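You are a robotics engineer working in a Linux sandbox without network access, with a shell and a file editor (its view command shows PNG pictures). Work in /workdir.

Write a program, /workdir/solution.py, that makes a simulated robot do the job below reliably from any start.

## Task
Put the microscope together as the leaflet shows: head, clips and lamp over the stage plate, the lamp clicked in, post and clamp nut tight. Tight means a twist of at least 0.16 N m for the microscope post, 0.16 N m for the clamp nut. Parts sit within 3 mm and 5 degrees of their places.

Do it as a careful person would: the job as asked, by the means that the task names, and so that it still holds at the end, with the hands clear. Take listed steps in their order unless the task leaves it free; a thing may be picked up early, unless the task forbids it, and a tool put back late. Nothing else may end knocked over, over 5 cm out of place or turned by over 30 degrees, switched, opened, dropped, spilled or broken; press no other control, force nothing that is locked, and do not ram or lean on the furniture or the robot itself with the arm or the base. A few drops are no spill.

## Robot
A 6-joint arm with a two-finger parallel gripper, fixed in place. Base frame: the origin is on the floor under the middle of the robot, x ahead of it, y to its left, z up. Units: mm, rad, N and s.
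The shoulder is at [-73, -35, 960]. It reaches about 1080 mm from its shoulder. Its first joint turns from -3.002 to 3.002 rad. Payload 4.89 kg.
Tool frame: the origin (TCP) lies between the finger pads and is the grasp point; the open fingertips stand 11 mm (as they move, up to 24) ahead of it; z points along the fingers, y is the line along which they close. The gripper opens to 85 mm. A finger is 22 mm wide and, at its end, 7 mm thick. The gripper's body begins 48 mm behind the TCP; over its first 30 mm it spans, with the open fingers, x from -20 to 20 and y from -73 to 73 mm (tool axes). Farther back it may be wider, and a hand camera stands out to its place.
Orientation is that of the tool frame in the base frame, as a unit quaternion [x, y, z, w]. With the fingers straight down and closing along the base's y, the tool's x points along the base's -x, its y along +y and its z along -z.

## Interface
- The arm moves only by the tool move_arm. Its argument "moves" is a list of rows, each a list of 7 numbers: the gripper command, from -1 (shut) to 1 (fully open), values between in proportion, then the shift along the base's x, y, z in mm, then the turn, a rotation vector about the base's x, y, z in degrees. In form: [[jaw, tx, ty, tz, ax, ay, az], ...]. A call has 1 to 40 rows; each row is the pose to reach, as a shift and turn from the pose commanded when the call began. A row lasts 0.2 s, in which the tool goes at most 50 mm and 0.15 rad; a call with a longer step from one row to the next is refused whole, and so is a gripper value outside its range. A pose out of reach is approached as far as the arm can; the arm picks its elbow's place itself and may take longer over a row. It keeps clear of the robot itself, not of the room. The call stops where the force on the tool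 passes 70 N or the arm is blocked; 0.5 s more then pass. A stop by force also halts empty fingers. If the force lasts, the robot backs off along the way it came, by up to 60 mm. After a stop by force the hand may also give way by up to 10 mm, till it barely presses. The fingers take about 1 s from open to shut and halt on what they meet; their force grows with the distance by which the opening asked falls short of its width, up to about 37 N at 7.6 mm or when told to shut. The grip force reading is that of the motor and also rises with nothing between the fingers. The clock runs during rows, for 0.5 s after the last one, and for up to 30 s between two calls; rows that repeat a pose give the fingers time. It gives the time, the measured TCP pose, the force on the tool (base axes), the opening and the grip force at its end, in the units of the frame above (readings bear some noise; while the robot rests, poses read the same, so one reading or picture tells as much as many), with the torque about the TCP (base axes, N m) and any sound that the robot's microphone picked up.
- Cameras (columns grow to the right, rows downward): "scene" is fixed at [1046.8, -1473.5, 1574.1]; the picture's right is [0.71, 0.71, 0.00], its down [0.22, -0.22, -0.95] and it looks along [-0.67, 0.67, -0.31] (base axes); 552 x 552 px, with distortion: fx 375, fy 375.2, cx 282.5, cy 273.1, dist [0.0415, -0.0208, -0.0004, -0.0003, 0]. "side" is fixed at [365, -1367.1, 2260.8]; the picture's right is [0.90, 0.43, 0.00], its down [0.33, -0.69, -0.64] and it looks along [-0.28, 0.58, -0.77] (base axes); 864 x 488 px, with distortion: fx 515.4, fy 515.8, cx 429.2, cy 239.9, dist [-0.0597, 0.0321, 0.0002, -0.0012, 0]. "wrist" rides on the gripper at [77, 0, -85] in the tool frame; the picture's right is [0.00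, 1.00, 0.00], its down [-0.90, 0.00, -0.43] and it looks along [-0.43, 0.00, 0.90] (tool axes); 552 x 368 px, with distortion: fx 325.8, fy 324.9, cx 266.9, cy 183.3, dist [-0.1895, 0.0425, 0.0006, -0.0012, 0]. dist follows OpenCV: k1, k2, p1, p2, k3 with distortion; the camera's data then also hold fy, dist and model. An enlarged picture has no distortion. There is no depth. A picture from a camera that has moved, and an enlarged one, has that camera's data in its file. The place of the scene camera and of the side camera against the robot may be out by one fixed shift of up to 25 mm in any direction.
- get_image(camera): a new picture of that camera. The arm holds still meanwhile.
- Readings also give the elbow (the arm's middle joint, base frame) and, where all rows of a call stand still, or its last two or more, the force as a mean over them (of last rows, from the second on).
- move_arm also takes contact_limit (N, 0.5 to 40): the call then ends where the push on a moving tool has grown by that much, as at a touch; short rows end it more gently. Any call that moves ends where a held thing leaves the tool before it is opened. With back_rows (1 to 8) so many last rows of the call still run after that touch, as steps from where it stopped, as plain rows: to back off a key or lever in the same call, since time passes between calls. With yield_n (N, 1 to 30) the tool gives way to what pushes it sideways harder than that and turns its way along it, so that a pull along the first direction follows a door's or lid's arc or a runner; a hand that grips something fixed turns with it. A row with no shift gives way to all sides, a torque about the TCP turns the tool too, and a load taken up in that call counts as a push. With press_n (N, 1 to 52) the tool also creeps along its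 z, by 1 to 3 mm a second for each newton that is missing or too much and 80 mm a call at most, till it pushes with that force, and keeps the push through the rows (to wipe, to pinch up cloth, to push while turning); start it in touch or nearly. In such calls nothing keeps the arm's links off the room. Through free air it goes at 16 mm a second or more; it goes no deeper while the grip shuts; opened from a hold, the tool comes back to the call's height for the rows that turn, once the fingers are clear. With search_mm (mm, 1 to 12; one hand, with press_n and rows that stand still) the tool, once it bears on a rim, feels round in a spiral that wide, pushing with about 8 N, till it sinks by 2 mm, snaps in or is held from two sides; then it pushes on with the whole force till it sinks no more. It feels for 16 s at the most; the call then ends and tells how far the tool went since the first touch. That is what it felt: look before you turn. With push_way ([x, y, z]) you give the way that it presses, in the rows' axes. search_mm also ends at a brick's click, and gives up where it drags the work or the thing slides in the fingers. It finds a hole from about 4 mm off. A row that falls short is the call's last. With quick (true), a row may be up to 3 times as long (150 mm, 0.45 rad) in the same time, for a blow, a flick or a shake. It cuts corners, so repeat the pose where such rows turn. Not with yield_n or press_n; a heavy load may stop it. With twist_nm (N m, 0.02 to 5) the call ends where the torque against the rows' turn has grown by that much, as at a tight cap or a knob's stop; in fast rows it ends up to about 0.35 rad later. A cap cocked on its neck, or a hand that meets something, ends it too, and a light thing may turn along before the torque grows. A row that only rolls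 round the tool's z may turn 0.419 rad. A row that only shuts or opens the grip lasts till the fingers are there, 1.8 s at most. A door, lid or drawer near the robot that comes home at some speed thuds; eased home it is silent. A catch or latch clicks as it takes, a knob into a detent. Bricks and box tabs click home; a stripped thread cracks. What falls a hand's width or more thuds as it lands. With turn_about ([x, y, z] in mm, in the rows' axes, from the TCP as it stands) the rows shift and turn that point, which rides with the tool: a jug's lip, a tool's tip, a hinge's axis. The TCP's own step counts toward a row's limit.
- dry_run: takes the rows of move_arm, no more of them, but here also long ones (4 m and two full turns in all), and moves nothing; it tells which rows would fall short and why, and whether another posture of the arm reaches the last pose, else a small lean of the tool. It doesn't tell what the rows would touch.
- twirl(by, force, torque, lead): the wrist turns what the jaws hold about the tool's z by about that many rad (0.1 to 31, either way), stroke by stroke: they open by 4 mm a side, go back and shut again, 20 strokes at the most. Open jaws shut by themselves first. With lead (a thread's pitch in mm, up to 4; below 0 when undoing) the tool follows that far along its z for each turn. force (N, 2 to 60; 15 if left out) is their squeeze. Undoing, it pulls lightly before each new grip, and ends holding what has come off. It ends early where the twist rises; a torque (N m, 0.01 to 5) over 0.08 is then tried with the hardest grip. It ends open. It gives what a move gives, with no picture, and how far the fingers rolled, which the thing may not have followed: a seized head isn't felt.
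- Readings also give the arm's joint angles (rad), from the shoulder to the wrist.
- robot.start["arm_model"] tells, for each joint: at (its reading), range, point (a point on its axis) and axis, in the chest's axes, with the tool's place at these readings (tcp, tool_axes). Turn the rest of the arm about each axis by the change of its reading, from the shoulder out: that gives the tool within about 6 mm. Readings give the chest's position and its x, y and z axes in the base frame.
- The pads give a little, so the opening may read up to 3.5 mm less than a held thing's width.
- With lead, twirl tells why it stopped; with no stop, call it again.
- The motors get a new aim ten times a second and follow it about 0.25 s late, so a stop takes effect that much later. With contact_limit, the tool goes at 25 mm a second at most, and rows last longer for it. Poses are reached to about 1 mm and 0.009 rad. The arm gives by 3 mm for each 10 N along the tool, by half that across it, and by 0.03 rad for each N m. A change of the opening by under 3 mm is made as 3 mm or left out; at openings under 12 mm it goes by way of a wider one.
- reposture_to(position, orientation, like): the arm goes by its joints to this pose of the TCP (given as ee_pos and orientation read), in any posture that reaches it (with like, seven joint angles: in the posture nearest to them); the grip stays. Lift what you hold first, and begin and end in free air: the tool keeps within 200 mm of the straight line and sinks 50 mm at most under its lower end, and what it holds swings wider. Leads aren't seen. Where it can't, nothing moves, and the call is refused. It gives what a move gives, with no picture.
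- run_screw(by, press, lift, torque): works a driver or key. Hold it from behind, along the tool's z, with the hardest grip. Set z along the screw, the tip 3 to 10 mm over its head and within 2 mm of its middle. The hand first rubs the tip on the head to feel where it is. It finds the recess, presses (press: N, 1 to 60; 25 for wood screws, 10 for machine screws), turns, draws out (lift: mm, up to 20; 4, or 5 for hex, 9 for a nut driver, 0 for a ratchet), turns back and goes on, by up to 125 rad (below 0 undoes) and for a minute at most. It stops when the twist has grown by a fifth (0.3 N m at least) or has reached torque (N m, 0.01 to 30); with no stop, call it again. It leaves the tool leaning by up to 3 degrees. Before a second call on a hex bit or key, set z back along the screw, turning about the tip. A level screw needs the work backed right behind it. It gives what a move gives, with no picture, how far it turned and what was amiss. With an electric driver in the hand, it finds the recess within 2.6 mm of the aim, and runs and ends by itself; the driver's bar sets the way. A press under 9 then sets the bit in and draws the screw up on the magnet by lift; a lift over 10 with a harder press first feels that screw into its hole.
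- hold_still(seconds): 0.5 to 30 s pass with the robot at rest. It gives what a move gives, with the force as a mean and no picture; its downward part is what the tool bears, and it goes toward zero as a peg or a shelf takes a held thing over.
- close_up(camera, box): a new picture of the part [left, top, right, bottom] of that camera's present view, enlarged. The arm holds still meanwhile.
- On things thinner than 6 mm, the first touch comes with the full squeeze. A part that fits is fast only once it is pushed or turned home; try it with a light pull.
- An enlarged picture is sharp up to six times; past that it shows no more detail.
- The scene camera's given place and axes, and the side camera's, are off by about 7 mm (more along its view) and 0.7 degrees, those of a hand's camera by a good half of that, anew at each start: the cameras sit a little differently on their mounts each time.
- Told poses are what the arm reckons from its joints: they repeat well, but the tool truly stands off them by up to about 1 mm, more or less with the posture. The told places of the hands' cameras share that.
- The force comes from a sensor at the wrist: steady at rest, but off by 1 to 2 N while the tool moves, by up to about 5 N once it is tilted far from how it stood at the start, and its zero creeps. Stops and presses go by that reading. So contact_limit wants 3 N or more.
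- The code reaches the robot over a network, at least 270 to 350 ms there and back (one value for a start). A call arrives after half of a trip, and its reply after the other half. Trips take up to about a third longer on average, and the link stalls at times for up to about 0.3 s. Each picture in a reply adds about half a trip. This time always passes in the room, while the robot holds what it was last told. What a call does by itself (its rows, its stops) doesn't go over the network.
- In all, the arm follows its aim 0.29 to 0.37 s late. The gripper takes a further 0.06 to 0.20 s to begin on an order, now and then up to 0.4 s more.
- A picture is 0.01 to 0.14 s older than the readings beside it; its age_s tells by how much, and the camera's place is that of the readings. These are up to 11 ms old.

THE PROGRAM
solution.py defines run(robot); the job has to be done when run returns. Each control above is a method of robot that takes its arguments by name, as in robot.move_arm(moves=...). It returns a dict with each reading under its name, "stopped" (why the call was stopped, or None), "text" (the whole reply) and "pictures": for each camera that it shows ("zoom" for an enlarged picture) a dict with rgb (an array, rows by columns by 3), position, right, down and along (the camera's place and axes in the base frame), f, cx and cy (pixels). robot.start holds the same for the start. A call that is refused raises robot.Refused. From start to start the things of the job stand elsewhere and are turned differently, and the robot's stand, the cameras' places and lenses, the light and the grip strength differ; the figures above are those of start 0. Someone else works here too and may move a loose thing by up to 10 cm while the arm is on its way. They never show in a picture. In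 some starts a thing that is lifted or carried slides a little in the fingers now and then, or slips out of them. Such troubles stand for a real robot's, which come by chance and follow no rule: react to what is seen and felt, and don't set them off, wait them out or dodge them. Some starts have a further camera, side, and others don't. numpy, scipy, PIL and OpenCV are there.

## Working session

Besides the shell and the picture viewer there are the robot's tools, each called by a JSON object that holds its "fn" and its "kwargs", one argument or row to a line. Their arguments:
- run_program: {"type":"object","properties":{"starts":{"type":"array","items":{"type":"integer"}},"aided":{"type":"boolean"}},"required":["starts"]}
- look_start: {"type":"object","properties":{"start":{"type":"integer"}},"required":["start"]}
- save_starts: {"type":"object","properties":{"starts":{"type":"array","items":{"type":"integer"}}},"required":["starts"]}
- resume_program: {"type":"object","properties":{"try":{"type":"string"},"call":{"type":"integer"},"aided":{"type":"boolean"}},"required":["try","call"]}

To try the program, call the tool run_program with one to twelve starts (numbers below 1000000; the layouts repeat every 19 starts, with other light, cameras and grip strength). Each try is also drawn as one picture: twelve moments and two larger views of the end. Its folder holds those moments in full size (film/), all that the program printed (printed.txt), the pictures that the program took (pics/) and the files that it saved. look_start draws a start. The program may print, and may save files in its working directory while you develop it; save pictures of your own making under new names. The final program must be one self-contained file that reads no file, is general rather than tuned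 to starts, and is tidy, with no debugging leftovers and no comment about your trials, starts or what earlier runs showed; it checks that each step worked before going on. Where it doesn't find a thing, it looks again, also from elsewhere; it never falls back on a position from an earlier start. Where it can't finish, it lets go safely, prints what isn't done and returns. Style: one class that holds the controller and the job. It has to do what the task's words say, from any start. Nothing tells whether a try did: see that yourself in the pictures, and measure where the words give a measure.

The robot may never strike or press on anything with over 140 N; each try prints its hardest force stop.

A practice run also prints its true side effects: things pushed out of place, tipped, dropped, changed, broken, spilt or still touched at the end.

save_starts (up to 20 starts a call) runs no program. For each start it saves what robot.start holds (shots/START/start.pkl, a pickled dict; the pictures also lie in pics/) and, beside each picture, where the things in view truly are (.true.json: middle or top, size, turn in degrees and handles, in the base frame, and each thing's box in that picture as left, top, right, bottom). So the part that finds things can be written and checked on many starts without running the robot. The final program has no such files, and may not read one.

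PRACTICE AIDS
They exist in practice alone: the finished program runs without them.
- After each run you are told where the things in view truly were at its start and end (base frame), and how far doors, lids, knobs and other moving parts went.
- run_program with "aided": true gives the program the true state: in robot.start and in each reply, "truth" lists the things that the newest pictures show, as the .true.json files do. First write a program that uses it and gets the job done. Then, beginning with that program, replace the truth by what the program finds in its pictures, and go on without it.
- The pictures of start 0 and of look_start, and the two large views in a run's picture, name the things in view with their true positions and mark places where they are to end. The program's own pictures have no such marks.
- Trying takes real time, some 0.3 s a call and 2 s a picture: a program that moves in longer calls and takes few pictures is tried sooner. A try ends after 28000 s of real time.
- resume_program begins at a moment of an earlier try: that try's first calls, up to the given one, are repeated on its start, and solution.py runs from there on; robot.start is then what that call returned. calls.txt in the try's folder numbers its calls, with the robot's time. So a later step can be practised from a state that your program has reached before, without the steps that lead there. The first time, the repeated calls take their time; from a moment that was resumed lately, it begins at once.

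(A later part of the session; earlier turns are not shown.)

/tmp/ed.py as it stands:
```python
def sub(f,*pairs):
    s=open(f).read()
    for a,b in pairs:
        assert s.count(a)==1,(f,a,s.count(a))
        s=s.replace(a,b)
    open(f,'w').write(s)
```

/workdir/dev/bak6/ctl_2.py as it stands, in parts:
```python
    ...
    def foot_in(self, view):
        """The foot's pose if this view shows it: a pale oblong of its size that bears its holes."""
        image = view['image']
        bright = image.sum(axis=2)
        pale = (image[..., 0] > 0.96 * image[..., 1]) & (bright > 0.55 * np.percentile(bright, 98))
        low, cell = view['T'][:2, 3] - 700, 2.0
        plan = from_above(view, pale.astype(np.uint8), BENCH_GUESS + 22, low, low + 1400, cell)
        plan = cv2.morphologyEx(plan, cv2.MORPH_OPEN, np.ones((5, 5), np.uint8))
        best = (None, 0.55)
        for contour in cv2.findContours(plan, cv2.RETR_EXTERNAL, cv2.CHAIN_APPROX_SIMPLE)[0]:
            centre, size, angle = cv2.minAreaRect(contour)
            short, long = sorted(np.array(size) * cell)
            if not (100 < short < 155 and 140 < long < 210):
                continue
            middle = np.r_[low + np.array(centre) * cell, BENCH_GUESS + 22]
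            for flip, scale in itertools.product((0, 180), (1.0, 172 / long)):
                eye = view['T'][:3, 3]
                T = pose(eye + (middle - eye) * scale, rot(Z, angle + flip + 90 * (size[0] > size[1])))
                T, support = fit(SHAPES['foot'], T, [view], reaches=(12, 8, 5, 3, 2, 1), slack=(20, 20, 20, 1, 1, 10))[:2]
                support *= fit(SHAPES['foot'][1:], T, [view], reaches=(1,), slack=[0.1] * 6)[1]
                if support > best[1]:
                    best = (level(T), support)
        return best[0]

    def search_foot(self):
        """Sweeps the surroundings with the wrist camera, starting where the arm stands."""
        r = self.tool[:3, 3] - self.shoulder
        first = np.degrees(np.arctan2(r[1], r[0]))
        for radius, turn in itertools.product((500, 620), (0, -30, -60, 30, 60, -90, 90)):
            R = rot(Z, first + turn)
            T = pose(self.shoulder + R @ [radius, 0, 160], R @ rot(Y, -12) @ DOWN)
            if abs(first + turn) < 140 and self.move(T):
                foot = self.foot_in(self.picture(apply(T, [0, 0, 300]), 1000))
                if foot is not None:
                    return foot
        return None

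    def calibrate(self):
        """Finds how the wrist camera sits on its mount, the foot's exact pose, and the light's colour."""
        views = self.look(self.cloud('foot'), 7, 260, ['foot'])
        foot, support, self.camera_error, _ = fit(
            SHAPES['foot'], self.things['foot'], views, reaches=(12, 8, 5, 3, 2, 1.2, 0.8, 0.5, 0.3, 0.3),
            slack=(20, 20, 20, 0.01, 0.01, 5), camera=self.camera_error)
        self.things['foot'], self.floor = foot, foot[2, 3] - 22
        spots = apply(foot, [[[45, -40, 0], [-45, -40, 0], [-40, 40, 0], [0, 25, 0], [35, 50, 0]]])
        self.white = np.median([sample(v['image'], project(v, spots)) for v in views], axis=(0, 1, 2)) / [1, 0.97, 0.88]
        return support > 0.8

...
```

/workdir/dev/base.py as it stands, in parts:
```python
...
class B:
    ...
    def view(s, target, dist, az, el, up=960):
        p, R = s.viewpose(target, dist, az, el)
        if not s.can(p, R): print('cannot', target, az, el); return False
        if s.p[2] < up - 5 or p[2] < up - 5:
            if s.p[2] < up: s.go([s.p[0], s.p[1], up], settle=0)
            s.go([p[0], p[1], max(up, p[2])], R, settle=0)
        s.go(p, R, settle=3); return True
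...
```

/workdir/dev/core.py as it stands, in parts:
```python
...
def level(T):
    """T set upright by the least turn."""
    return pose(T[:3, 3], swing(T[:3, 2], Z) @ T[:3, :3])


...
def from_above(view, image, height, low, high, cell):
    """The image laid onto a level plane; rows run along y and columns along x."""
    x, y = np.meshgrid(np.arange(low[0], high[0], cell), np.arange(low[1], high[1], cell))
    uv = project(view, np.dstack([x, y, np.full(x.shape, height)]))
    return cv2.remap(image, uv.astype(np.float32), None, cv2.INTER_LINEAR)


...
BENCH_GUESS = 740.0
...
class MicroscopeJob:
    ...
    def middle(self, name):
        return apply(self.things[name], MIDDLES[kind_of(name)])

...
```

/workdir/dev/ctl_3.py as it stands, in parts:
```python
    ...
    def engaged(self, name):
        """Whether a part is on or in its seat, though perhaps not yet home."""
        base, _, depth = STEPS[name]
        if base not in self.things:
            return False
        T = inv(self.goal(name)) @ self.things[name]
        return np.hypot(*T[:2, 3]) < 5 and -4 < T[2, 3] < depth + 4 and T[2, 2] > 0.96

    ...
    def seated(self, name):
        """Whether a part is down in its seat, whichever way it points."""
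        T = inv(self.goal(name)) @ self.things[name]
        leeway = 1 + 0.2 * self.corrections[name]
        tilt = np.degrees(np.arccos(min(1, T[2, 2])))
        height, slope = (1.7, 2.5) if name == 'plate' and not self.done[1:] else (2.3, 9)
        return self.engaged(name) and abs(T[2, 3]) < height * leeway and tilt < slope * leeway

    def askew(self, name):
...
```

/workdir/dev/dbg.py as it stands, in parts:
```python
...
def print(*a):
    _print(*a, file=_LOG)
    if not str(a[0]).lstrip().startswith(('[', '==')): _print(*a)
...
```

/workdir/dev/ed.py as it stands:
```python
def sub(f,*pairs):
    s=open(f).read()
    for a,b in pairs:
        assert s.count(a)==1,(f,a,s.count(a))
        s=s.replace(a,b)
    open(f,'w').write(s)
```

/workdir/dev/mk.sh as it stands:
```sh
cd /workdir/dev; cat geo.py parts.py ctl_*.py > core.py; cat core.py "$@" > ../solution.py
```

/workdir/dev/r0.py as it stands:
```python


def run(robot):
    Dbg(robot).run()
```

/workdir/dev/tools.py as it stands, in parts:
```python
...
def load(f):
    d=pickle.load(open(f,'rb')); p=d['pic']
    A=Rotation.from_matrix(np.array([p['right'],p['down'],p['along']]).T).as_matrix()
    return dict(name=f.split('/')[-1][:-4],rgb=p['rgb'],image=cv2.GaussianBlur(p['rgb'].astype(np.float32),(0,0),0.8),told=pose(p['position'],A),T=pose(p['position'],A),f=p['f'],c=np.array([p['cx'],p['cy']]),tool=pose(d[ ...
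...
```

```bash
cd /workdir/dev; python - <<'EOF'
from ed import sub
sub('ctl_2.py', ("""        image = view['image']
        bright = image.sum(axis=2)
        pale = (image[..., 0] > 0.96 * image[..., 1]) & (bright > 0.55 * np.percentile(bright, 98))
        low, cell = view['T'][:2, 3] - 700, 2.0
        plan = from_above(view, pale.astype(np.uint8), BENCH_GUESS + 22, low, low + 1400, cell)
        plan = cv2.morphologyEx(plan, cv2.MORPH_OPEN, np.ones((5, 5), np.uint8))
        best = (None, 0.55)
        for contour in cv2.findContours(plan, cv2.RETR_EXTERNAL, cv2.CHAIN_APPROX_SIMPLE)[0]:
""", """        image = view['image']
        bright = image.sum(axis=2) > 0.55 * np.percentile(image.sum(axis=2), 98)
        low, cell, contours = view['T'][:2, 3] - 700, 2.0, []
        for warmth in (0.72, 0.8, 0.88, 0.96, 1.04, 1.12):
            pale = bright & (image[..., 0] > warmth * image[..., 1])
            plan = from_above(view, pale.astype(np.uint8), BENCH_GUESS + 22, low, low + 1400, cell)
            plan = cv2.morphologyEx(plan, cv2.MORPH_OPEN, np.ones((5, 5), np.uint8))
            contours += cv2.findContours(plan, cv2.RETR_EXTERNAL, cv2.CHAIN_APPROX_SIMPLE)[0]
        best = (None, 0.55)
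        for contour in contours:
"""),
("                if support > best[1]:\n                    best = (level(T), support)", "                if support > best[1] and abs(T[2, 3] - middle[2]) < 55:\n                    best = (level(T), support)"),
("(0, -30, -60, 30, 60, -90, 90)", "(0, -30, 30, -60, 60)"),
("reaches=(12, 8, 5, 3, 2, 1.2, 0.8, 0.5, 0.3, 0.3),\n            slack=(20, 20, 20, 0.01, 0.01, 5), camera=self.camera_error)", "slack=(20, 20, 20, 0.01, 0.01, 5), camera=self.camera_error,\n            reaches=(16, 12, 12, 8, 8, 5, 5, 3, 3, 2, 2, 1.2, 0.8, 0.5, 0.3, 0.3))"),
("return support > 0.8", "return support > 0.85"))
EOF
sh mk.sh dbg.py r0.py
cat > a34.py <<'EOF'
import pickle, glob, numpy as np, cv2, sys
rows=[]
for d in glob.glob('/workdir/shots/*/start.pkl'):
    n=int(d.split('/')[-2])
    if n<int(sys.argv[1]): continue
    s=pickle.load(open(d,'rb')); im=np.asarray(s['pictures']['wrist']['rgb'],np.float32)
    b=cv2.GaussianBlur(im,(0,0),2)
    r=b[...,0]/(b[...,1]+1); q=b[...,2]/(b[...,1]+1)
    m=(b[...,1]>b[...,0]*1.05)&(b[...,1]>b[...,2]*0.98)&(b[...,1]>50)
    if m.sum()>3000: m&=r<np.percentile(r[m],50)+0.02
    c=np.median(b[m],axis=0) if m.sum() else np.ones(3)
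    g=im.mean(axis=2); hp=g-cv2.GaussianBlur(g,(0,0),1.5)
    noise=1.48*np.median(np.abs(hp[m])) if m.sum() else 0
    sharp=np.percentile(np.abs(cv2.Laplacian(cv2.GaussianBlur(g,(0,0),0.6),cv2.CV_32F)),99.5)/np.percentile(g,90)
    rows.append((n,c[0]/c[1],c[2]/c[1],c[1],noise,sharp,m.sum()))
A=np.array(rows)
for k,t in ((1,'R/G'),(2,'B/G'),(3,'bright'),(4,'noise'),(5,'sharp')):
    o=np.argsort(A[:,k]); print(t,'median %.2f'%np.median(A[:,k]),'low',[(int(A[i,0]),round(A[i,k],2)) for i in o[:5]],'high',[(int(A[i,0]),round(A[i,k],2)) for i in o[::-1][:5]])
EOF
python a34.py 100
```

```text
R/G median 0.82 low [(107, np.float64(0.79)), (101, np.float64(0.79)), (111, np.float64(0.8)), (116, np.float64(0.8)), (110, np.float64(0.8))] high [(112, np.float64(0.88)), (114, np.float64(0.88)), (119, np.float64(0.87)), (104, np.float64(0.86)), (777777, np.float64(0.84))]
B/G median 0.89 low [(114, np.float64(0.84)), (119, np.float64(0.85)), (109, np.float64(0.86)), (106, np.float64(0.86)), (117, np.float64(0.86))] high [(107, np.float64(0.94)), (112, np.float64(0.93)), (102, np.float64(0.91)), (5003, np.float64(0.9)), (110, np.float64(0.9))]
bright median 145.56 low [(111, np.float64(121.18)), (117, np.float64(123.08)), (101, np.float64(124.02)), (109, np.float64(127.29)), (113, np.float64(128.18))] high [(116, np.float64(207.17)), (107, np.float64(185.06)), (777777, np.float64(175.43)), (104, np.float64(169.72)), (112, np.float64(161.98))]
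noise median 1.51 low [(777777, np.float64(0.74)), (5003, np.float64(0.81)), (116, np.float64(0.81)), (111, np.float64(0.85)), (113, np.float64(1.0))] high [(112, np.float64(2.58)), (119, np.float64(2.33)), (106, np.float64(2.31)), (114, np.float64(2.2)), (118, np.float64(2.14))]
sharp median 0.23 low [(5003, np.float64(0.15)), (777777, np.float64(0.16)), (116, np.float64(0.17)), (118, np.float64(0.17)), (108, np.float64(0.19))] high [(114, np.float64(0.36)), (106, np.float64(0.32)), (115, np.float64(0.29)), (105, np.float64(0.27)), (100, np.float64(0.26))]
```

{"fn": "save_starts", "kwargs": {
  "starts": [120,121,122,123,124,125,126,127,128,129,130,131,132,133,134,135,136,137,138,139]
}}

```text
shots/120: start.pkl, pics/000_scene.true.json, pics/000_wrist.true.json, pics/000_side.true.json
shots/121: start.pkl, pics/000_scene.true.json, pics/000_wrist.true.json, pics/000_side.true.json
shots/122: start.pkl, pics/000_scene.true.json, pics/000_wrist.true.json, pics/000_side.true.json
shots/123: start.pkl, pics/000_scene.true.json, pics/000_wrist.true.json, pics/000_side.true.json
shots/124: start.pkl, pics/000_scene.true.json, pics/000_wrist.true.json, pics/000_side.true.json
shots/125: start.pkl, pics/000_scene.true.json, pics/000_wrist.true.json, pics/000_side.true.json
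shots/126: start.pkl, pics/000_scene.true.json, pics/000_wrist.true.json, pics/000_side.true.json
shots/127: start.pkl, pics/000_scene.true.json, pics/000_wrist.true.json, pics/000_side.true.json
shots/128: start.pkl, pics/000_scene.true.json, pics/000_wrist.true.json, pics/000_side.true.json
shots/129: start.pkl, pics/000_scene.true.json, pics/000_wrist.true.json, pics/000_side.true.json
shots/130: start.pkl, pics/000_scene.true.json, pics/000_wrist.true.json, pics/000_side.true.json
shots/131: start.pkl, pics/000_scene.true.json, pics/000_wrist.true.json, pics/000_side.true.json
shots/132: start.pkl, pics/000_scene.true.json, pics/000_wrist.true.json, pics/000_side.true.json
shots/133: start.pkl, pics/000_scene.true.json, pics/000_wrist.true.json, pics/000_side.true.json
shots/134: start.pkl, pics/000_scene.true.json, pics/000_wrist.true.json, pics/000_side.true.json
shots/135: start.pkl, pics/000_scene.true.json, pics/000_wrist.true.json, pics/000_side.true.json
shots/136: start.pkl, pics/000_scene.true.json, pics/000_wrist.true.json, pics/000_side.true.json
shots/137: start.pkl, pics/000_scene.true.json, pics/000_wrist.true.json, pics/000_side.true.json
shots/138: start.pkl, pics/000_scene.true.json, pics/000_wrist.true.json, pics/000_side.true.json
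shots/139: start.pkl, pics/000_scene.true.json, pics/000_wrist.true.json, pics/000_side.true.json
```

{"fn": "save_starts", "kwargs": {
  "starts": [140,141,142,143,144,145,146,147,148,149,150,151,152,153,154,155,156,157,158,159]
}}

```text
shots/140: start.pkl, pics/000_scene.true.json, pics/000_wrist.true.json, pics/000_side.true.json
shots/141: start.pkl, pics/000_scene.true.json, pics/000_wrist.true.json, pics/000_side.true.json
shots/142: start.pkl, pics/000_scene.true.json, pics/000_wrist.true.json, pics/000_side.true.json
shots/143: start.pkl, pics/000_scene.true.json, pics/000_wrist.true.json, pics/000_side.true.json
shots/144: start.pkl, pics/000_scene.true.json, pics/000_wrist.true.json, pics/000_side.true.json
shots/145: start.pkl, pics/000_scene.true.json, pics/000_wrist.true.json, pics/000_side.true.json
shots/146: start.pkl, pics/000_scene.true.json, pics/000_wrist.true.json, pics/000_side.true.json
shots/147: start.pkl, pics/000_scene.true.json, pics/000_wrist.true.json, pics/000_side.true.json
shots/148: start.pkl, pics/000_scene.true.json, pics/000_wrist.true.json, pics/000_side.true.json
shots/149: start.pkl, pics/000_scene.true.json, pics/000_wrist.true.json, pics/000_side.true.json
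shots/150: start.pkl, pics/000_scene.true.json, pics/000_wrist.true.json, pics/000_side.true.json
shots/151: start.pkl, pics/000_scene.true.json, pics/000_wrist.true.json, pics/000_side.true.json
shots/152: start.pkl, pics/000_scene.true.json, pics/000_wrist.true.json, pics/000_side.true.json
shots/153: start.pkl, pics/000_scene.true.json, pics/000_wrist.true.json, pics/000_side.true.json
shots/154: start.pkl, pics/000_scene.true.json, pics/000_wrist.true.json, pics/000_side.true.json
shots/155: start.pkl, pics/000_scene.true.json, pics/000_wrist.true.json, pics/000_side.true.json
shots/156: start.pkl, pics/000_scene.true.json, pics/000_wrist.true.json, pics/000_side.true.json
shots/157: start.pkl, pics/000_scene.true.json, pics/000_wrist.true.json, pics/000_side.true.json
shots/158: start.pkl, pics/000_scene.true.json, pics/000_wrist.true.json, pics/000_side.true.json
shots/159: start.pkl, pics/000_scene.true.json, pics/000_wrist.true.json, pics/000_side.true.json
```

{"fn": "save_starts", "kwargs": {
  "starts": [160,161,162,163,164,165,166,167,168,169,170,171,172,173,174,175,176,177,178,179]
}}

```text
shots/160: start.pkl, pics/000_scene.true.json, pics/000_wrist.true.json, pics/000_side.true.json
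shots/161: start.pkl, pics/000_scene.true.json, pics/000_wrist.true.json, pics/000_side.true.json
shots/162: start.pkl, pics/000_scene.true.json, pics/000_wrist.true.json, pics/000_side.true.json
shots/163: start.pkl, pics/000_scene.true.json, pics/000_wrist.true.json, pics/000_side.true.json
shots/164: start.pkl, pics/000_scene.true.json, pics/000_wrist.true.json, pics/000_side.true.json
shots/165: start.pkl, pics/000_scene.true.json, pics/000_wrist.true.json, pics/000_side.true.json
shots/166: start.pkl, pics/000_scene.true.json, pics/000_wrist.true.json, pics/000_side.true.json
shots/167: start.pkl, pics/000_scene.true.json, pics/000_wrist.true.json, pics/000_side.true.json
shots/168: start.pkl, pics/000_scene.true.json, pics/000_wrist.true.json, pics/000_side.true.json
shots/169: start.pkl, pics/000_scene.true.json, pics/000_wrist.true.json, pics/000_side.true.json
shots/170: start.pkl, pics/000_scene.true.json, pics/000_wrist.true.json, pics/000_side.true.json
shots/171: start.pkl, pics/000_scene.true.json, pics/000_wrist.true.json, pics/000_side.true.json
shots/172: start.pkl, pics/000_scene.true.json, pics/000_wrist.true.json, pics/000_side.true.json
shots/173: start.pkl, pics/000_scene.true.json, pics/000_wrist.true.json, pics/000_side.true.json
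shots/174: start.pkl, pics/000_scene.true.json, pics/000_wrist.true.json, pics/000_side.true.json
shots/175: start.pkl, pics/000_scene.true.json, pics/000_wrist.true.json, pics/000_side.true.json
shots/176: start.pkl, pics/000_scene.true.json, pics/000_wrist.true.json, pics/000_side.true.json
shots/177: start.pkl, pics/000_scene.true.json, pics/000_wrist.true.json, pics/000_side.true.json
shots/178: start.pkl, pics/000_scene.true.json, pics/000_wrist.true.json, pics/000_side.true.json
shots/179: start.pkl, pics/000_scene.true.json, pics/000_wrist.true.json, pics/000_side.true.json
```

```bash
cd /workdir/dev; sed -i 's/round(A\[i,k\],2)/round(float(A[i,k]),2)/g' a34.py; python a34.py 100;  sed -n '/^== \[3[02]\]/,/^== \[7[79]\]/p' /workdir/runs/035_start67/log.txt | cut -c1-150; sed -n '/^== \[3[02]\]/,/^== \[7[79]\]/p' /workdir/runs/035_start69/log.txt | cut -c1-150
```

```text
R/G median 0.83 low [(151, 0.77), (134, 0.78), (125, 0.78), (127, 0.79), (172, 0.79)] high [(112, 0.88), (114, 0.88), (119, 0.87), (164, 0.87), (140, 0.87)]
B/G median 0.88 low [(114, 0.84), (171, 0.85), (140, 0.85), (119, 0.85), (154, 0.86)] high [(151, 0.96), (107, 0.94), (112, 0.93), (135, 0.93), (125, 0.93)]
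bright median 142.02 low [(137, 107.34), (171, 119.26), (122, 119.95), (111, 121.18), (170, 122.57)] high [(116, 207.17), (107, 185.06), (777777, 175.43), (151, 172.94), (147, 171.42)]
noise median 1.14 low [(172, 0.64), (134, 0.66), (155, 0.7), (167, 0.73), (121, 0.73)] high [(112, 2.58), (150, 2.39), (119, 2.33), (106, 2.31), (122, 2.21)]
sharp median 0.23 low [(136, 0.13), (138, 0.14), (158, 0.14), (169, 0.14), (153, 0.14)] high [(125, 0.37), (139, 0.37), (162, 0.36), (114, 0.36), (173, 0.34)]
== [32] t=66 plate
[38] measure plate 0.82 [ 0.   0.3 -0.1] [-0.1  0.2  0.1] at [229.7 788.7 755.6] tilt 0
[38] plan plate goal cost 3.7 lean (0 0) w 58 held 4.0 play 6 6
[41] before plate 0.76 [ 0.   0.3 -0.6] [-0.1  0.2 81.8] at [229.8 789.  755. ] tilt 0
[42] down plate 0.00 [ 0.1 -0.4  0.1] [ 0.2 -0.1 -0.2] F=[ 0.6  0.  -0.1]
[44] shut plate 0.77 [-0.2 -0.2 -0.2] [-0.5  0.   0.1] w=57.6
[47] grasp plate 0.69 [ 0.1  0.  -0.1] [0.  0.2 0. ] w=57.6
[48] base foot 0.95 [-0.1  0.1  0. ] [-0.   0.   0.1] at [321.5 661.4 759.5] tilt 0
[49] touch plate 1.39 [-0.2 -0.3  1.4] [ 0.1 -0.1 -0.3] F=[ 0.4 -0.8 -1. ]
[56] measure plate 0.83 GOAL [-0.4 -0.4  1.8] [ 0.8  0.9 92.4]
[56] plan plate goal cost 5.8 lean (1 0) w 58 held 2.5 play 6 6
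[59] before plate 0.69 [-0.2 -1.8 -0.6] [ 1.   1.9 52.5] at [304.7 642.1 764.1] tilt 2
[60] down plate 0.00 [-0.6  0.6 -0.9] [ 0.2  0.2 -0.2] F=[ 0.  -0.6 -0.7]
plate: the fingers did not close on it as they should
[67] foot foot 0.98 [-1.9 -2.8  0. ] [ 0.   0.  -0.4] at [318.2 660.6 759.5] tilt 0
[71] measure plate 0.85 GOAL [0.5 0.2 0.6] [ 0.5  1.4 92.8]
[79] foot foot 0.98 [ 0.3 -0.5 -0. ] [-0.  0.  0.] at [318.1 660.1 759.5] tilt 0
[79] inspect plate 0.82 GOAL [0.8 0.4 0.1] [-0.1  3.1 92.8]
== [79] t=181 clip 1
== [30] t=68 plate
[36] measure plate 0.80 [ 0.  -0.4 -0.2] [ 0.  -0.2  0. ] at [159.5 717.9 754. ] tilt 0
[36] plan plate goal cost 3.8 lean (0 0) w 58 held 4.0 play 6 6
[39] before plate 0.69 [-0.1  0.7  1.3] [  0.1   0.1 -62.3] at [159.4 717.2 755.3] tilt 0
[40] down plate 0.00 [ 0.3  0.1 -0.6] [-0.1  0.1  0.1] F=[0.3 0.1 0.3]
[42] shut plate 0.63 [-0.6 -0.2  1.3] [ 0.1 -1.5  0.1] w=56.9
[45] grasp plate 0.68 [ 0.1  0.1 -0.9] [ 0.1  2.2 -0. ] w=56.9
[46] base foot 0.92 [ 0.1  0.1 -0. ] [-0.  -0.  -0.1] at [251.3 590.1 758.7] tilt 0
[47] touch plate 1.41 [-0.1 -0.1  1.4] [-0.  -0.  -0.3] F=[-0.5 -0.2  0.5]
[54] measure plate 0.79 GOAL [-0.6 -0.1  1.8] [  1.    0.8 107.3]
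[54] plan plate goal cost 5.8 lean (1 0) w 58 held 2.5 play 6 6
[57] before plate 0.80 [-0.5 -0.9 -1. ] [-0.9  0.8 34. ] at [233.5 572.  762.8] tilt 0
[58] down plate 0.00 [-0.3 -0.3  0.3] [0.1 0.  0.2] F=[-0.1  0.3  0.3]
   [59] w=0.0 F=[-1.1  0.2  0.5] stopped in row 2: the held thing left the tool; the commanded pose is now the measured one
plate: the fingers did not close on it as they should
[65] foot foot 0.98 [-1.8 -1.2 -0. ] [-0.   0.  -0.3] at [249.  590.6 758.7] tilt 0
[69] measure plate 0.84 GOAL [0.7 0.4 0.4] [  0.8   1.1 107.7]
[77] foot foot 0.97 [ 0.2 -0.3  0. ] [-0.  0. -0.] at [248.9 590.2 758.7] tilt 0
[77] inspect plate 0.79 GOAL [ 0.5  0.3 -0.5] [  0.5   0.1 107.6]
== [77] t=186 clip 1
```

```bash
cd /workdir/dev; python - <<'EOF'
from ed import sub
sub('ctl_3.py', ("""        height, slope = (1.7, 2.5) if name == 'plate' and not self.done[1:] else (2.3, 9)
        return self.engaged(name) and abs(T[2, 3]) < height * leeway and tilt < slope * leeway
""", """        aside, slope = (1.8, 2.8) if name == 'plate' and not self.done[1:] else (5, 9)
        errors = np.hypot(*T[:2, 3]) / aside, abs(T[2, 3]) / 2.3, tilt / slope
        return self.engaged(name) and max(errors) < leeway
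"""))
EOF
sh mk.sh dbg.py r0.py
```

```text
(no output)
```

{"fn": "run_program", "kwargs": {
  "starts": [77,151,137,116,112,136,138,114,125,122,107,158]
}}

```text
start 77: the program ran to its end; ended at 1312 s after 459 calls; force stops 0; side effects: none; picture: runs/041_start77/film.png
truly, at the start (base frame, mm): round stage plate middle [163.0, 791.0, 754.0], turned -49.0 degrees; stage clip middle [53.0, 727.0, 749.0], turned -11.0 degrees; stage clip middle [106.0, 713.0, 758.0], turned -49.0 degrees; stop ring middle [65.0, 813.0, 750.0], turned -49.0 degrees; focus arm middle [25.0, 890.0, 764.0], turned -49.0 degrees; microscope head middle [479.0, 458.0, 797.0], turned -53.0 degrees; eyepiece middle [324.0, 515.0, 766.0], turned -53.0 degrees; eyepiece middle [393.0, 401.0, 766.0], turned -138.0 degrees; spot lamp middle [446.0, 542.0, 752.0], turned -92.0 degrees; microscope post middle [118.0, 858.0, 811.0], turned -49.0 degrees; clamp nut middle [22.0, 776.0, 753.0], turned -49.0 degrees; microscope foot middle [251.0, 661.0, 759.0], turned -45.0 degrees; blue parts tray middle [419.0, 481.0, 748.0], turned -53.0 degrees; microscope leaflet middle [485.0, 807.0, 873.0], turned -45.0 degrees
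truly, at the end (base frame, mm): round stage plate middle [234.0, 643.0, 762.0], turned -53.0 degrees; stage clip middle [263.0, 643.0, 763.0], turned -44.0 degrees; stage clip middle [233.0, 672.0, 763.0], turned -44.0 degrees; stop ring middle [292.0, 702.0, 842.0], turned -65.0 degrees; focus arm middle [259.0, 669.0, 868.0], turned -45.0 degrees; microscope head middle [234.0, 643.0, 889.0], turned -45.0 degrees; eyepiece middle [204.0, 652.0, 937.0], turned -55.0 degrees; eyepiece middle [244.0, 613.0, 937.0], turned -128.0 degrees; spot lamp middle [287.0, 645.0, 788.0], turned -45.0 degrees; microscope post middle [292.0, 702.0, 833.0], turned -62.0 degrees; clamp nut middle [292.0, 702.0, 897.0], turned 45.0 degrees; microscope foot middle [251.0, 661.0, 759.0], turned -45.0 degrees; microscope leaflet middle [485.0, 807.0, 873.0], turned -45.0 degrees; blue parts tray middle [419.0, 481.0, 748.0], turned -53.0 degrees; blue parts tray middle [73.0, 827.0, 748.0], turned -49.0 degrees
truly, parts that move: brown mailer front wall turns from 90 (shut) to 0 (open) degrees: 0 at the start, 0 to 0 on the way, 0 at the end
clip 1: it has been moved
The microscope is assembled.

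start 151: the program ran to its end; ended at 1296 s after 458 calls; force stops 0; side effects: none; picture: runs/041_start151/film.png
truly, at the start (base frame, mm): round stage plate middle [187.0, 751.0, 754.0], turned -42.0 degrees; stage clip middle [107.0, 697.0, 758.0], turned -42.0 degrees; stage clip middle [141.0, 666.0, 758.0], turned -42.0 degrees; stop ring middle [89.0, 788.0, 750.0], turned -130.0 degrees; focus arm middle [38.0, 832.0, 764.0], turned -42.0 degrees; microscope head middle [450.0, 365.0, 797.0], turned 147.0 degrees; eyepiece middle [320.0, 457.0, 766.0], turned -50.0 degrees; eyepiece middle [336.0, 408.0, 766.0], turned -61.0 degrees; spot lamp middle [440.0, 471.0, 752.0], turned 109.0 degrees; microscope post middle [134.0, 813.0, 811.0], turned -42.0 degrees; clamp nut middle [75.0, 737.0, 753.0], turned 131.0 degrees; microscope foot middle [286.0, 626.0, 759.0], turned -45.0 degrees; blue parts tray middle [94.0, 775.0, 748.0], turned -42.0 degrees
truly, at the end (base frame, mm): round stage plate middle [268.0, 608.0, 762.0], turned -97.0 degrees; stage clip middle [297.0, 608.0, 763.0], turned -45.0 degrees; stage clip middle [268.0, 637.0, 763.0], turned -46.0 degrees; stop ring middle [328.0, 667.0, 842.0], turned -161.0 degrees; focus arm middle [294.0, 634.0, 868.0], turned -45.0 degrees; microscope head middle [269.0, 607.0, 889.0], turned -46.0 degrees; eyepiece middle [239.0, 618.0, 937.0], turned -54.0 degrees; eyepiece middle [278.0, 577.0, 937.0], turned -33.0 degrees; spot lamp middle [323.0, 610.0, 788.0], turned -45.0 degrees; microscope post middle [327.0, 667.0, 833.0], turned -73.0 degrees; clamp nut middle [327.0, 667.0, 897.0], turned -24.0 degrees; microscope foot middle [286.0, 626.0, 759.0], turned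 -45.0 degrees; microscope leaflet middle [493.0, 830.0, 873.0], turned -31.0 degrees; blue parts tray middle [94.0, 775.0, 748.0], turned -42.0 degrees; blue parts tray middle [417.0, 428.0, 748.0], turned -50.0 degrees
eyepiece 2: it has been moved
The microscope is assembled.

start 137: the program ran to its end; ended at 1357 s after 460 calls; force stops 0; side effects: none; picture: runs/041_start137/film.png
truly, at the start (base frame, mm): round stage plate middle [264.0, 801.0, 754.0], turned -34.0 degrees; stage clip middle [192.0, 737.0, 758.0], turned -34.0 degrees; stage clip middle [230.0, 711.0, 758.0], turned -34.0 degrees; stop ring middle [178.0, 793.0, 750.0], turned 131.0 degrees; focus arm middle [105.0, 861.0, 764.0], turned -34.0 degrees; microscope head middle [518.0, 338.0, 797.0], turned 20.0 degrees; eyepiece middle [380.0, 435.0, 766.0], turned -50.0 degrees; eyepiece middle [519.0, 454.0, 766.0], turned -49.0 degrees; spot lamp middle [449.0, 460.0, 752.0], turned -12.0 degrees; microscope post middle [203.0, 855.0, 811.0], turned -34.0 degrees; clamp nut middle [132.0, 750.0, 753.0], turned -34.0 degrees; microscope foot middle [357.0, 626.0, 759.0], turned -45.0 degrees; blue parts tray middle [168.0, 812.0, 748.0], turned -34.0 degrees
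truly, at the end (base frame, mm): round stage plate middle [340.0, 608.0, 762.0], turned -9.0 degrees; stage clip middle [338.0, 638.0, 763.0], turned -47.0 degrees; stage clip middle [369.0, 607.0, 763.0], turned -45.0 degrees; stop ring middle [398.0, 667.0, 842.0], turned 111.0 degrees; focus arm middle [365.0, 633.0, 868.0], turned -44.0 degrees; microscope head middle [340.0, 607.0, 889.0], turned -45.0 degrees; eyepiece middle [310.0, 617.0, 937.0], turned -33.0 degrees; eyepiece middle [351.0, 578.0, 937.0], turned -45.0 degrees; spot lamp middle [393.0, 610.0, 788.0], turned -45.0 degrees; microscope post middle [398.0, 667.0, 833.0], turned -65.0 degrees; clamp nut middle [398.0, 667.0, 897.0], turned -171.0 degrees; microscope foot middle [357.0, 626.0, 759.0], turned -45.0 degrees; microscope leaflet middle [559.0, 796.0, 873.0], turned -49.0 degrees; blue parts tray middle [168.0, 812.0, 748.0], turned -34.0 degrees; blue parts tray middle [477.0, 406.0, 748.0], turned -50.0 degrees
truly, parts that move: brown mailer front wall turns from 90 (shut) to 0 (open) degrees: 0 at the start, 0 to 0 on the way, 0 at the end
lamp: it slipped out of the fingers
The microscope is assembled.

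start 116: the program ran to its end; ended at 1075 s after 375 calls; force stops 0; side effects: none; picture: runs/041_start116/film.png
truly, at the start (base frame, mm): round stage plate middle [265.0, 682.0, 754.0], turned -45.0 degrees; stage clip middle [182.0, 632.0, 758.0], turned -45.0 degrees; stage clip middle [215.0, 600.0, 758.0], turned -45.0 degrees; stop ring middle [166.0, 696.0, 750.0], turned -45.0 degrees; focus arm middle [120.0, 771.0, 764.0], turned -45.0 degrees; microscope head middle [570.0, 419.0, 797.0], turned -170.0 degrees; eyepiece middle [418.0, 393.0, 766.0], turned -44.0 degrees; eyepiece middle [539.0, 313.0, 766.0], turned 71.0 degrees; spot lamp middle [501.0, 462.0, 783.0], turned -44.0 degrees; microscope post middle [216.0, 746.0, 811.0], turned -45.0 degrees; clamp nut middle [126.0, 656.0, 753.0], turned -45.0 degrees; blue parts tray middle [173.0, 711.0, 748.0], turned -45.0 degrees; microscope foot middle [357.0, 555.0, 759.0], turned -45.0 degrees
truly, at the end (base frame, mm): round stage plate middle [340.0, 538.0, 762.0], turned -74.0 degrees; stage clip middle [368.0, 537.0, 763.0], turned -45.0 degrees; stop ring middle [398.0, 596.0, 842.0], turned -70.0 degrees; focus arm middle [365.0, 563.0, 868.0], turned -45.0 degrees; microscope head middle [339.0, 537.0, 889.0], turned -45.0 degrees; eyepiece middle [309.0, 547.0, 937.0], turned -29.0 degrees; eyepiece middle [349.0, 508.0, 937.0], turned 99.0 degrees; spot lamp middle [393.0, 539.0, 788.0], turned -45.0 degrees; microscope post middle [398.0, 596.0, 833.0], turned -62.0 degrees; clamp nut middle [398.0, 596.0, 897.0], turned -175.0 degrees; microscope foot middle [357.0, 555.0, 759.0], turned -45.0 degrees; microscope leaflet middle [584.0, 747.0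, 873.0], turned -48.0 degrees; blue parts tray middle [517.0, 374.0, 748.0], turned -44.0 degrees; blue parts tray middle [173.0, 711.0, 748.0], turned -45.0 degrees
truly, parts that move: brown mailer front wall turns from 90 (shut) to 0 (open) degrees: 0 at the start, 0 to 0 on the way, 0 at the end
The microscope is assembled.

start 112: the program ran to its end; ended at 1246 s after 422 calls; force stops 0; side effects: none; picture: runs/041_start112/film.png
truly, at the start (base frame, mm): round stage plate middle [200.0, 831.0, 754.0], turned -48.0 degrees; stage clip middle [115.0, 785.0, 758.0], turned -48.0 degrees; stage clip middle [146.0, 751.0, 758.0], turned -48.0 degrees; stop ring middle [102.0, 850.0, 750.0], turned -48.0 degrees; focus arm middle [60.0, 927.0, 764.0], turned -48.0 degrees; microscope head middle [501.0, 493.0, 797.0], turned -32.0 degrees; eyepiece middle [335.0, 492.0, 766.0], turned -32.0 degrees; eyepiece middle [416.0, 502.0, 766.0], turned -141.0 degrees; spot lamp middle [466.0, 431.0, 752.0], turned 79.0 degrees; microscope post middle [154.0, 897.0, 811.0], turned -48.0 degrees; clamp nut middle [60.0, 812.0, 753.0], turned -48.0 degrees
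truly, at the end (base frame, mm): round stage plate middle [268.0, 679.0, 762.0], turned -64.0 degrees; stage clip middle [298.0, 678.0, 763.0], turned -45.0 degrees; stage clip middle [268.0, 708.0, 763.0], turned -45.0 degrees; stop ring middle [327.0, 738.0, 842.0], turned -58.0 degrees; focus arm middle [294.0, 705.0, 868.0], turned -45.0 degrees; microscope head middle [269.0, 679.0, 889.0], turned -45.0 degrees; eyepiece middle [278.0, 649.0, 937.0], turned -35.0 degrees; eyepiece middle [239.0, 689.0, 937.0], turned -139.0 degrees; spot lamp middle [323.0, 681.0, 788.0], turned -45.0 degrees; microscope post middle [327.0, 738.0, 833.0], turned -68.0 degrees; clamp nut middle [327.0, 738.0, 897.0], turned -162.0 degrees; microscope foot middle [286.0, 697.0, 759.0], turned -45.0 degrees; microscope leaflet middle [446.0, 925.0, 873.0], turned -46.0 degrees; blue parts tray middle [110.0, 864.0, 748.0], turned -48.0 degrees; blue parts tray middle [436.0, 493.0, 748.0], turned -32.0 degrees
The microscope is assembled.

start 136: the program ran to its end; ended at 1536 s after 534 calls; force stops 0; side effects: none; picture: runs/041_start136/film.png
truly, at the start (base frame, mm): round stage plate middle [269.0, 690.0, 754.0], turned -48.0 degrees; stage clip middle [152.0, 630.0, 752.0], turned -53.0 degrees; stage clip middle [214.0, 611.0, 758.0], turned -48.0 degrees; stop ring middle [171.0, 710.0, 750.0], turned -48.0 degrees; focus arm middle [129.0, 787.0, 764.0], turned -48.0 degrees; microscope head middle [569.0, 359.0, 797.0], turned -52.0 degrees; eyepiece middle [413.0, 414.0, 766.0], turned -52.0 degrees; eyepiece middle [453.0, 363.0, 766.0], turned -52.0 degrees; spot lamp middle [486.0, 437.0, 752.0], turned -114.0 degrees; microscope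 post middle [223.0, 757.0, 811.0], turned -48.0 degrees; clamp nut middle [128.0, 673.0, 753.0], turned -48.0 degrees; blue parts tray middle [179.0, 724.0, 748.0], turned -48.0 degrees; microscope foot middle [357.0, 555.0, 759.0], turned -45.0 degrees
truly, at the end (base frame, mm): round stage plate middle [340.0, 538.0, 762.0], turned -75.0 degrees; stage clip middle [368.0, 537.0, 763.0], turned -45.0 degrees; stage clip middle [339.0, 566.0, 763.0], turned -45.0 degrees; stop ring middle [398.0, 596.0, 842.0], turned -79.0 degrees; focus arm middle [365.0, 563.0, 868.0], turned -45.0 degrees; microscope head middle [339.0, 538.0, 889.0], turned -46.0 degrees; eyepiece middle [348.0, 508.0, 937.0], turned 162.0 degrees; eyepiece middle [310.0, 548.0, 937.0], turned -91.0 degrees; spot lamp middle [393.0, 539.0, 788.0], turned -45.0 degrees; microscope post middle [398.0, 596.0, 833.0], turned -47.0 degrees; clamp nut middle [398.0, 596.0, 897.0], turned -168.0 degrees; microscope foot middle [357.0, 555.0, 759.0], turned -45.0 degrees; microscope leaflet middle [594.0, 736.0, 873.0], turned -54.0 degrees; blue parts tray middle [509.0, 381.0, 748.0], turned -52.0 degrees
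truly, parts that move: brown mailer front wall turns from 90 (shut) to 0 (open) degrees: 0 at the start, 0 to 0 on the way, 0 at the end; brown mailer right front ear turns from 90 (shut) to 0 (open) degrees: -0 at the start, -0 to -0 on the way, -0 at the end
eyepiece 1: it slipped out of the fingers
The microscope is assembled.

start 138: the program ran to its end; ended at 1385 s after 485 calls; force stops 0; side effects: none; picture: runs/041_start138/film.png
truly, at the start (base frame, mm): round stage plate middle [232.0, 797.0, 754.0], turned -47.0 degrees; stage clip middle [127.0, 721.0, 752.0], turned -36.0 degrees; stage clip middle [179.0, 716.0, 758.0], turned -47.0 degrees; stop ring middle [134.0, 815.0, 750.0], turned -47.0 degrees; focus arm middle [91.0, 891.0, 764.0], turned -47.0 degrees; microscope head middle [525.0, 447.0, 797.0], turned -39.0 degrees; eyepiece middle [360.0, 466.0, 766.0], turned -39.0 degrees; eyepiece middle [467.0, 415.0, 766.0], turned 51.0 degrees; spot lamp middle [430.0, 528.0, 752.0], turned -130.0 degrees; microscope post middle [185.0, 863.0, 811.0], turned -47.0 degrees; clamp nut middle [92.0, 776.0, 753.0], turned -47.0 degrees; microscope foot middle [322.0, 661.0, 759.0], turned -45.0 degrees; blue parts tray middle [142.0, 829.0, 748.0], turned -47.0 degrees
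truly, at the end (base frame, mm): round stage plate middle [305.0, 643.0, 762.0], turned -61.0 degrees; stage clip middle [334.0, 642.0, 763.0], turned -47.0 degrees; stage clip middle [305.0, 673.0, 763.0], turned -47.0 degrees; stop ring middle [366.0, 700.0, 842.0], turned -84.0 degrees; focus arm middle [332.0, 667.0, 868.0], turned -46.0 degrees; microscope head middle [306.0, 642.0, 889.0], turned -45.0 degrees; eyepiece middle [276.0, 652.0, 937.0], turned -41.0 degrees; eyepiece middle [315.0, 613.0, 937.0], turned 64.0 degrees; spot lamp middle [359.0, 643.0, 788.0], turned -46.0 degrees; microscope post middle [366.0, 700.0, 833.0], turned -64.0 degrees; clamp nut middle [366.0, 700.0, 897.0], turned -160.0 degrees; microscope foot middle [324.0, 661.0, 759.0], turned -47.0 degrees; microscope leaflet middle [467.0, 910.0, 873.0], turned -35.0 degrees; blue parts tray middle [140.0, 828.0, 748.0], turned -47.0 degrees; blue parts tray middle [461.0, 455.0, 748.0], turned -39.0 degrees
truly, parts that move: brown mailer front wall turns from 90 (shut) to 0 (open) degrees: 0 at the start, 0 to 0 on the way, 0 at the end
arm: it slipped out of the fingers
arm: it slipped out of the fingers
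The microscope is assembled.

start 114: the program ran to its end; ended at 1281 s after 447 calls; force stops 0; side effects: none; picture: runs/041_start114/film.png
truly, at the start (base frame, mm): round stage plate middle [187.0, 823.0, 754.0], turned -47.0 degrees; stage clip middle [103.0, 776.0, 758.0], turned -47.0 degrees; stage clip middle [134.0, 742.0, 758.0], turned -47.0 degrees; stop ring middle [89.0, 841.0, 750.0], turned -47.0 degrees; focus arm middle [46.0, 917.0, 764.0], turned -47.0 degrees; microscope head middle [438.0, 439.0, 797.0], turned -87.0 degrees; eyepiece middle [350.0, 553.0, 766.0], turned -46.0 degrees; eyepiece middle [395.0, 506.0, 766.0], turned -46.0 degrees; spot lamp middle [421.0, 542.0, 752.0], turned -84.0 degrees; microscope post middle [140.0, 888.0, 811.0], turned -47.0 degrees; clamp nut middle [47.0, 802.0, 753.0], turned -47.0 degrees
truly, at the end (base frame, mm): round stage plate middle [268.0, 679.0, 762.0], turned -66.0 degrees; stage clip middle [268.0, 708.0, 763.0], turned -45.0 degrees; stage clip middle [297.0, 678.0, 763.0], turned -45.0 degrees; stop ring middle [327.0, 738.0, 842.0], turned -72.0 degrees; focus arm middle [295.0, 704.0, 868.0], turned -44.0 degrees; microscope head middle [270.0, 678.0, 889.0], turned -44.0 degrees; eyepiece middle [240.0, 687.0, 937.0], turned -40.0 degrees; eyepiece middle [280.0, 648.0, 937.0], turned 32.0 degrees; spot lamp middle [323.0, 681.0, 788.0], turned -45.0 degrees; microscope post middle [327.0, 738.0, 833.0], turned -75.0 degrees; clamp nut middle [327.0, 738.0, 897.0], turned -178.0 degrees; microscope foot middle [286.0, 697.0, 759.0], turned -45.0 degrees; microscope leaflet middle [502.0, 890.0, 873.0], turned -49.0 degrees; blue parts tray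 middle [96.0, 855.0, 748.0], turned -47.0 degrees; blue parts tray middle [448.0, 530.0, 748.0], turned -46.0 degrees
truly, parts that move: brown mailer front wall turns from 90 (shut) to 0 (open) degrees: 0 at the start, 0 to 0 on the way, 0 at the end; brown mailer right front ear turns from 90 (shut) to 0 (open) degrees: -0 at the start, -0 to -0 on the way, -0 at the end
The microscope is assembled.

start 125: the program ran to its end; ended at 372 s after 158 calls; force stops 0; side effects: none; picture: runs/041_start125/film.png
truly, at the start (base frame, mm): round stage plate middle [159.0, 788.0, 754.0], turned -45.0 degrees; stage clip middle [69.0, 769.0, 752.0], turned -39.0 degrees; stage clip middle [109.0, 706.0, 758.0], turned -45.0 degrees; stop ring middle [78.0, 808.0, 750.0], turned -128.0 degrees; focus arm middle [14.0, 877.0, 764.0], turned -45.0 degrees; microscope head middle [473.0, 476.0, 797.0], turned -48.0 degrees; eyepiece middle [314.0, 521.0, 766.0], turned -48.0 degrees; eyepiece middle [381.0, 418.0, 766.0], turned -66.0 degrees; spot lamp middle [363.0, 525.0, 752.0], turned -147.0 degrees; microscope post middle [110.0, 852.0, 811.0], turned -45.0 degrees; clamp nut middle [39.0, 773.0, 753.0], turned -69.0 degrees; blue parts tray middle [411.0, 495.0, 748.0], turned -48.0 degrees; microscope foot middle [251.0, 661.0, 759.0], turned -45.0 degrees
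truly, at the end (base frame, mm): round stage plate middle [233.0, 644.0, 762.0], turned -52.0 degrees; stage clip middle [39.0, 719.0, 752.0], turned -123.0 degrees; stage clip middle [233.0, 673.0, 763.0], turned -45.0 degrees; stop ring middle [78.0, 807.0, 750.0], turned -128.0 degrees; focus arm middle [14.0, 877.0, 764.0], turned -45.0 degrees; microscope head middle [473.0, 476.0, 797.0], turned -48.0 degrees; eyepiece middle [314.0, 521.0, 766.0], turned -48.0 degrees; eyepiece middle [381.0, 418.0, 766.0], turned -66.0 degrees; spot lamp middle [363.0, 525.0, 752.0], turned -147.0 degrees; microscope post middle [110.0, 852.0, 811.0], turned -45.0 degrees; clamp nut middle [360.0, 583.0, 753.0], turned -3.0 degrees; blue parts tray middle [67.0, 817.0, 748.0], turned -45.0 degrees; microscope foot middle [251.0, 661.0, 759.0], turned -45.0 degrees
clip 2: there is no way to grip it
clip 2: there is no way to grip it
clip 2: there is no way to grip it
clip 2: there is no way to grip it
Stopped: the clip 2 could not be fitted.
Not done: clip 2, lamp, post, ring, arm, nut, head, eyepiece 1, eyepiece 2.

start 122: the program ran to its end; ended at 1344 s after 455 calls; force stops 0; side effects: none; picture: runs/041_start122/film.png
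truly, at the start (base frame, mm): round stage plate middle [231.0, 720.0, 754.0], turned -43.0 degrees; stage clip middle [149.0, 667.0, 758.0], turned -43.0 degrees; stage clip middle [183.0, 636.0, 758.0], turned -43.0 degrees; stop ring middle [141.0, 717.0, 750.0], turned 132.0 degrees; focus arm middle [83.0, 804.0, 764.0], turned -43.0 degrees; microscope head middle [501.0, 344.0, 797.0], turned 65.0 degrees; eyepiece middle [382.0, 427.0, 766.0], turned -41.0 degrees; eyepiece middle [414.0, 391.0, 766.0], turned 132.0 degrees; spot lamp middle [450.0, 445.0, 752.0], turned 149.0 degrees; microscope post middle [180.0, 782.0, 811.0], turned -43.0 degrees; clamp nut middle [92.0, 690.0, 753.0], turned -43.0 degrees; blue parts tray middle [138.0, 746.0, 748.0], turned -43.0 degrees
truly, at the end (base frame, mm): round stage plate middle [304.0, 572.0, 762.0], turned -57.0 degrees; stage clip middle [303.0, 602.0, 763.0], turned -45.0 degrees; stage clip middle [333.0, 572.0, 763.0], turned -45.0 degrees; stop ring middle [362.0, 631.0, 842.0], turned 66.0 degrees; focus arm middle [330.0, 598.0, 868.0], turned -44.0 degrees; microscope head middle [304.0, 572.0, 889.0], turned -44.0 degrees; eyepiece middle [314.0, 543.0, 937.0], turned -36.0 degrees; eyepiece middle [274.0, 582.0, 937.0], turned 178.0 degrees; spot lamp middle [358.0, 574.0, 788.0], turned -45.0 degrees; microscope post middle [363.0, 631.0, 833.0], turned -63.0 degrees; clamp nut middle [363.0, 631.0, 897.0], turned -168.0 degrees; microscope foot middle [322.0, 590.0, 759.0], turned -45.0 degrees; microscope leaflet middle [447.0, 824.0, 873.0], turned -51.0 degrees; blue parts tray middle [482.0, 414.0, 748.0], turned -41.0 degrees; blue parts tray middle [138.0, 746.0, 748.0], turned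 -43.0 degrees
ring: it has been moved
The microscope is assembled.

start 107: the program ran to its end; ended at 1211 s after 408 calls; force stops 0; side effects: none; picture: runs/041_start107/film.png
truly, at the start (base frame, mm): round stage plate middle [159.0, 718.0, 754.0], turned -45.0 degrees; stop ring middle [60.0, 732.0, 750.0], turned -45.0 degrees; focus arm middle [14.0, 806.0, 764.0], turned -45.0 degrees; microscope head middle [434.0, 334.0, 797.0], turned -95.0 degrees; eyepiece middle [307.0, 384.0, 766.0], turned -31.0 degrees; eyepiece middle [381.0, 433.0, 766.0], turned -146.0 degrees; spot lamp middle [515.0, 416.0, 752.0], turned 54.0 degrees; microscope post middle [110.0, 781.0, 811.0], turned -45.0 degrees; clamp nut middle [20.0, 692.0, 753.0], turned -45.0 degrees; blue parts tray middle [408.0, 387.0, 748.0], turned -31.0 degrees
truly, at the end (base frame, mm): round stage plate middle [233.0, 573.0, 762.0], turned -93.0 degrees; stage clip middle [262.0, 572.0, 763.0], turned -45.0 degrees; stop ring middle [292.0, 632.0, 842.0], turned -74.0 degrees; focus arm middle [259.0, 598.0, 868.0], turned -44.0 degrees; microscope head middle [234.0, 572.0, 889.0], turned -44.0 degrees; eyepiece middle [204.0, 581.0, 937.0], turned -29.0 degrees; eyepiece middle [244.0, 542.0, 937.0], turned -130.0 degrees; spot lamp middle [287.0, 574.0, 788.0], turned -45.0 degrees; microscope post middle [292.0, 631.0, 833.0], turned -62.0 degrees; clamp nut middle [292.0, 631.0, 897.0], turned -172.0 degrees; microscope foot middle [251.0, 590.0, 759.0], turned -45.0 degrees; microscope leaflet middle [475.0, 764.0, 873.0], turned -44.0 degrees; blue parts tray middle [408.0, 387.0, 748.0], turned -31.0 degrees; blue parts tray middle [67.0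, 746.0, 748.0], turned -45.0 degrees
The microscope is assembled.

start 158: the program ran to its end; ended at 1217 s after 416 calls; force stops 0; side effects: none; picture: runs/041_start158/film.png
truly, at the start (base frame, mm): round stage plate middle [547.0, 449.0, 754.0], turned -104.0 degrees; stage clip middle [462.0, 495.0, 758.0], turned -104.0 degrees; stage clip middle [450.0, 451.0, 758.0], turned -104.0 degrees; stop ring middle [509.0, 542.0, 750.0], turned -104.0 degrees; focus arm middle [549.0, 619.0, 764.0], turned -104.0 degrees; microscope head middle [570.0, 65.0, 797.0], turned 105.0 degrees; eyepiece middle [438.0, 101.0, 766.0], turned -76.0 degrees; eyepiece middle [502.0, 78.0, 766.0], turned 113.0 degrees; spot lamp middle [484.0, -6.0, 752.0], turned -165.0 degrees; microscope post middle [577.0, 524.0, 811.0], turned -104.0 degrees; clamp nut middle [454.0, 556.0, 753.0], turned -104.0 degrees; blue parts tray middle [512.0, 31.0, 748.0], turned -76.0 degrees; microscope foot middle [545.0, 290.0, 759.0], turned -90.0 degrees; microscope leaflet middle [806.0, 287.0, 873.0], turned -84.0 degrees
truly, at the end (base frame, mm): round stage plate middle [520.0, 290.0, 762.0], turned -104.0 degrees; stage clip middle [540.0, 269.0, 763.0], turned -90.0 degrees; stage clip middle [540.0, 311.0, 763.0], turned -90.0 degrees; stop ring middle [603.0, 290.0, 842.0], turned -143.0 degrees; focus arm middle [556.0, 289.0, 868.0], turned -89.0 degrees; microscope head middle [520.0, 288.0, 889.0], turned -89.0 degrees; eyepiece middle [505.0, 316.0, 937.0], turned -80.0 degrees; eyepiece middle [506.0, 260.0, 937.0], turned 124.0 degrees; spot lamp middle [559.0, 253.0, 788.0], turned -90.0 degrees; microscope post middle [603.0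, 290.0, 833.0], turned -110.0 degrees; clamp nut middle [603.0, 290.0, 897.0], turned 149.0 degrees; microscope foot middle [545.0, 290.0, 759.0], turned -90.0 degrees; microscope leaflet middle [806.0, 287.0, 873.0], turned -84.0 degrees; blue parts tray middle [525.0, 543.0, 748.0], turned -104.0 degrees; blue parts tray middle [512.0, 31.0, 748.0], turned -76.0 degrees
The microscope is assembled.
```

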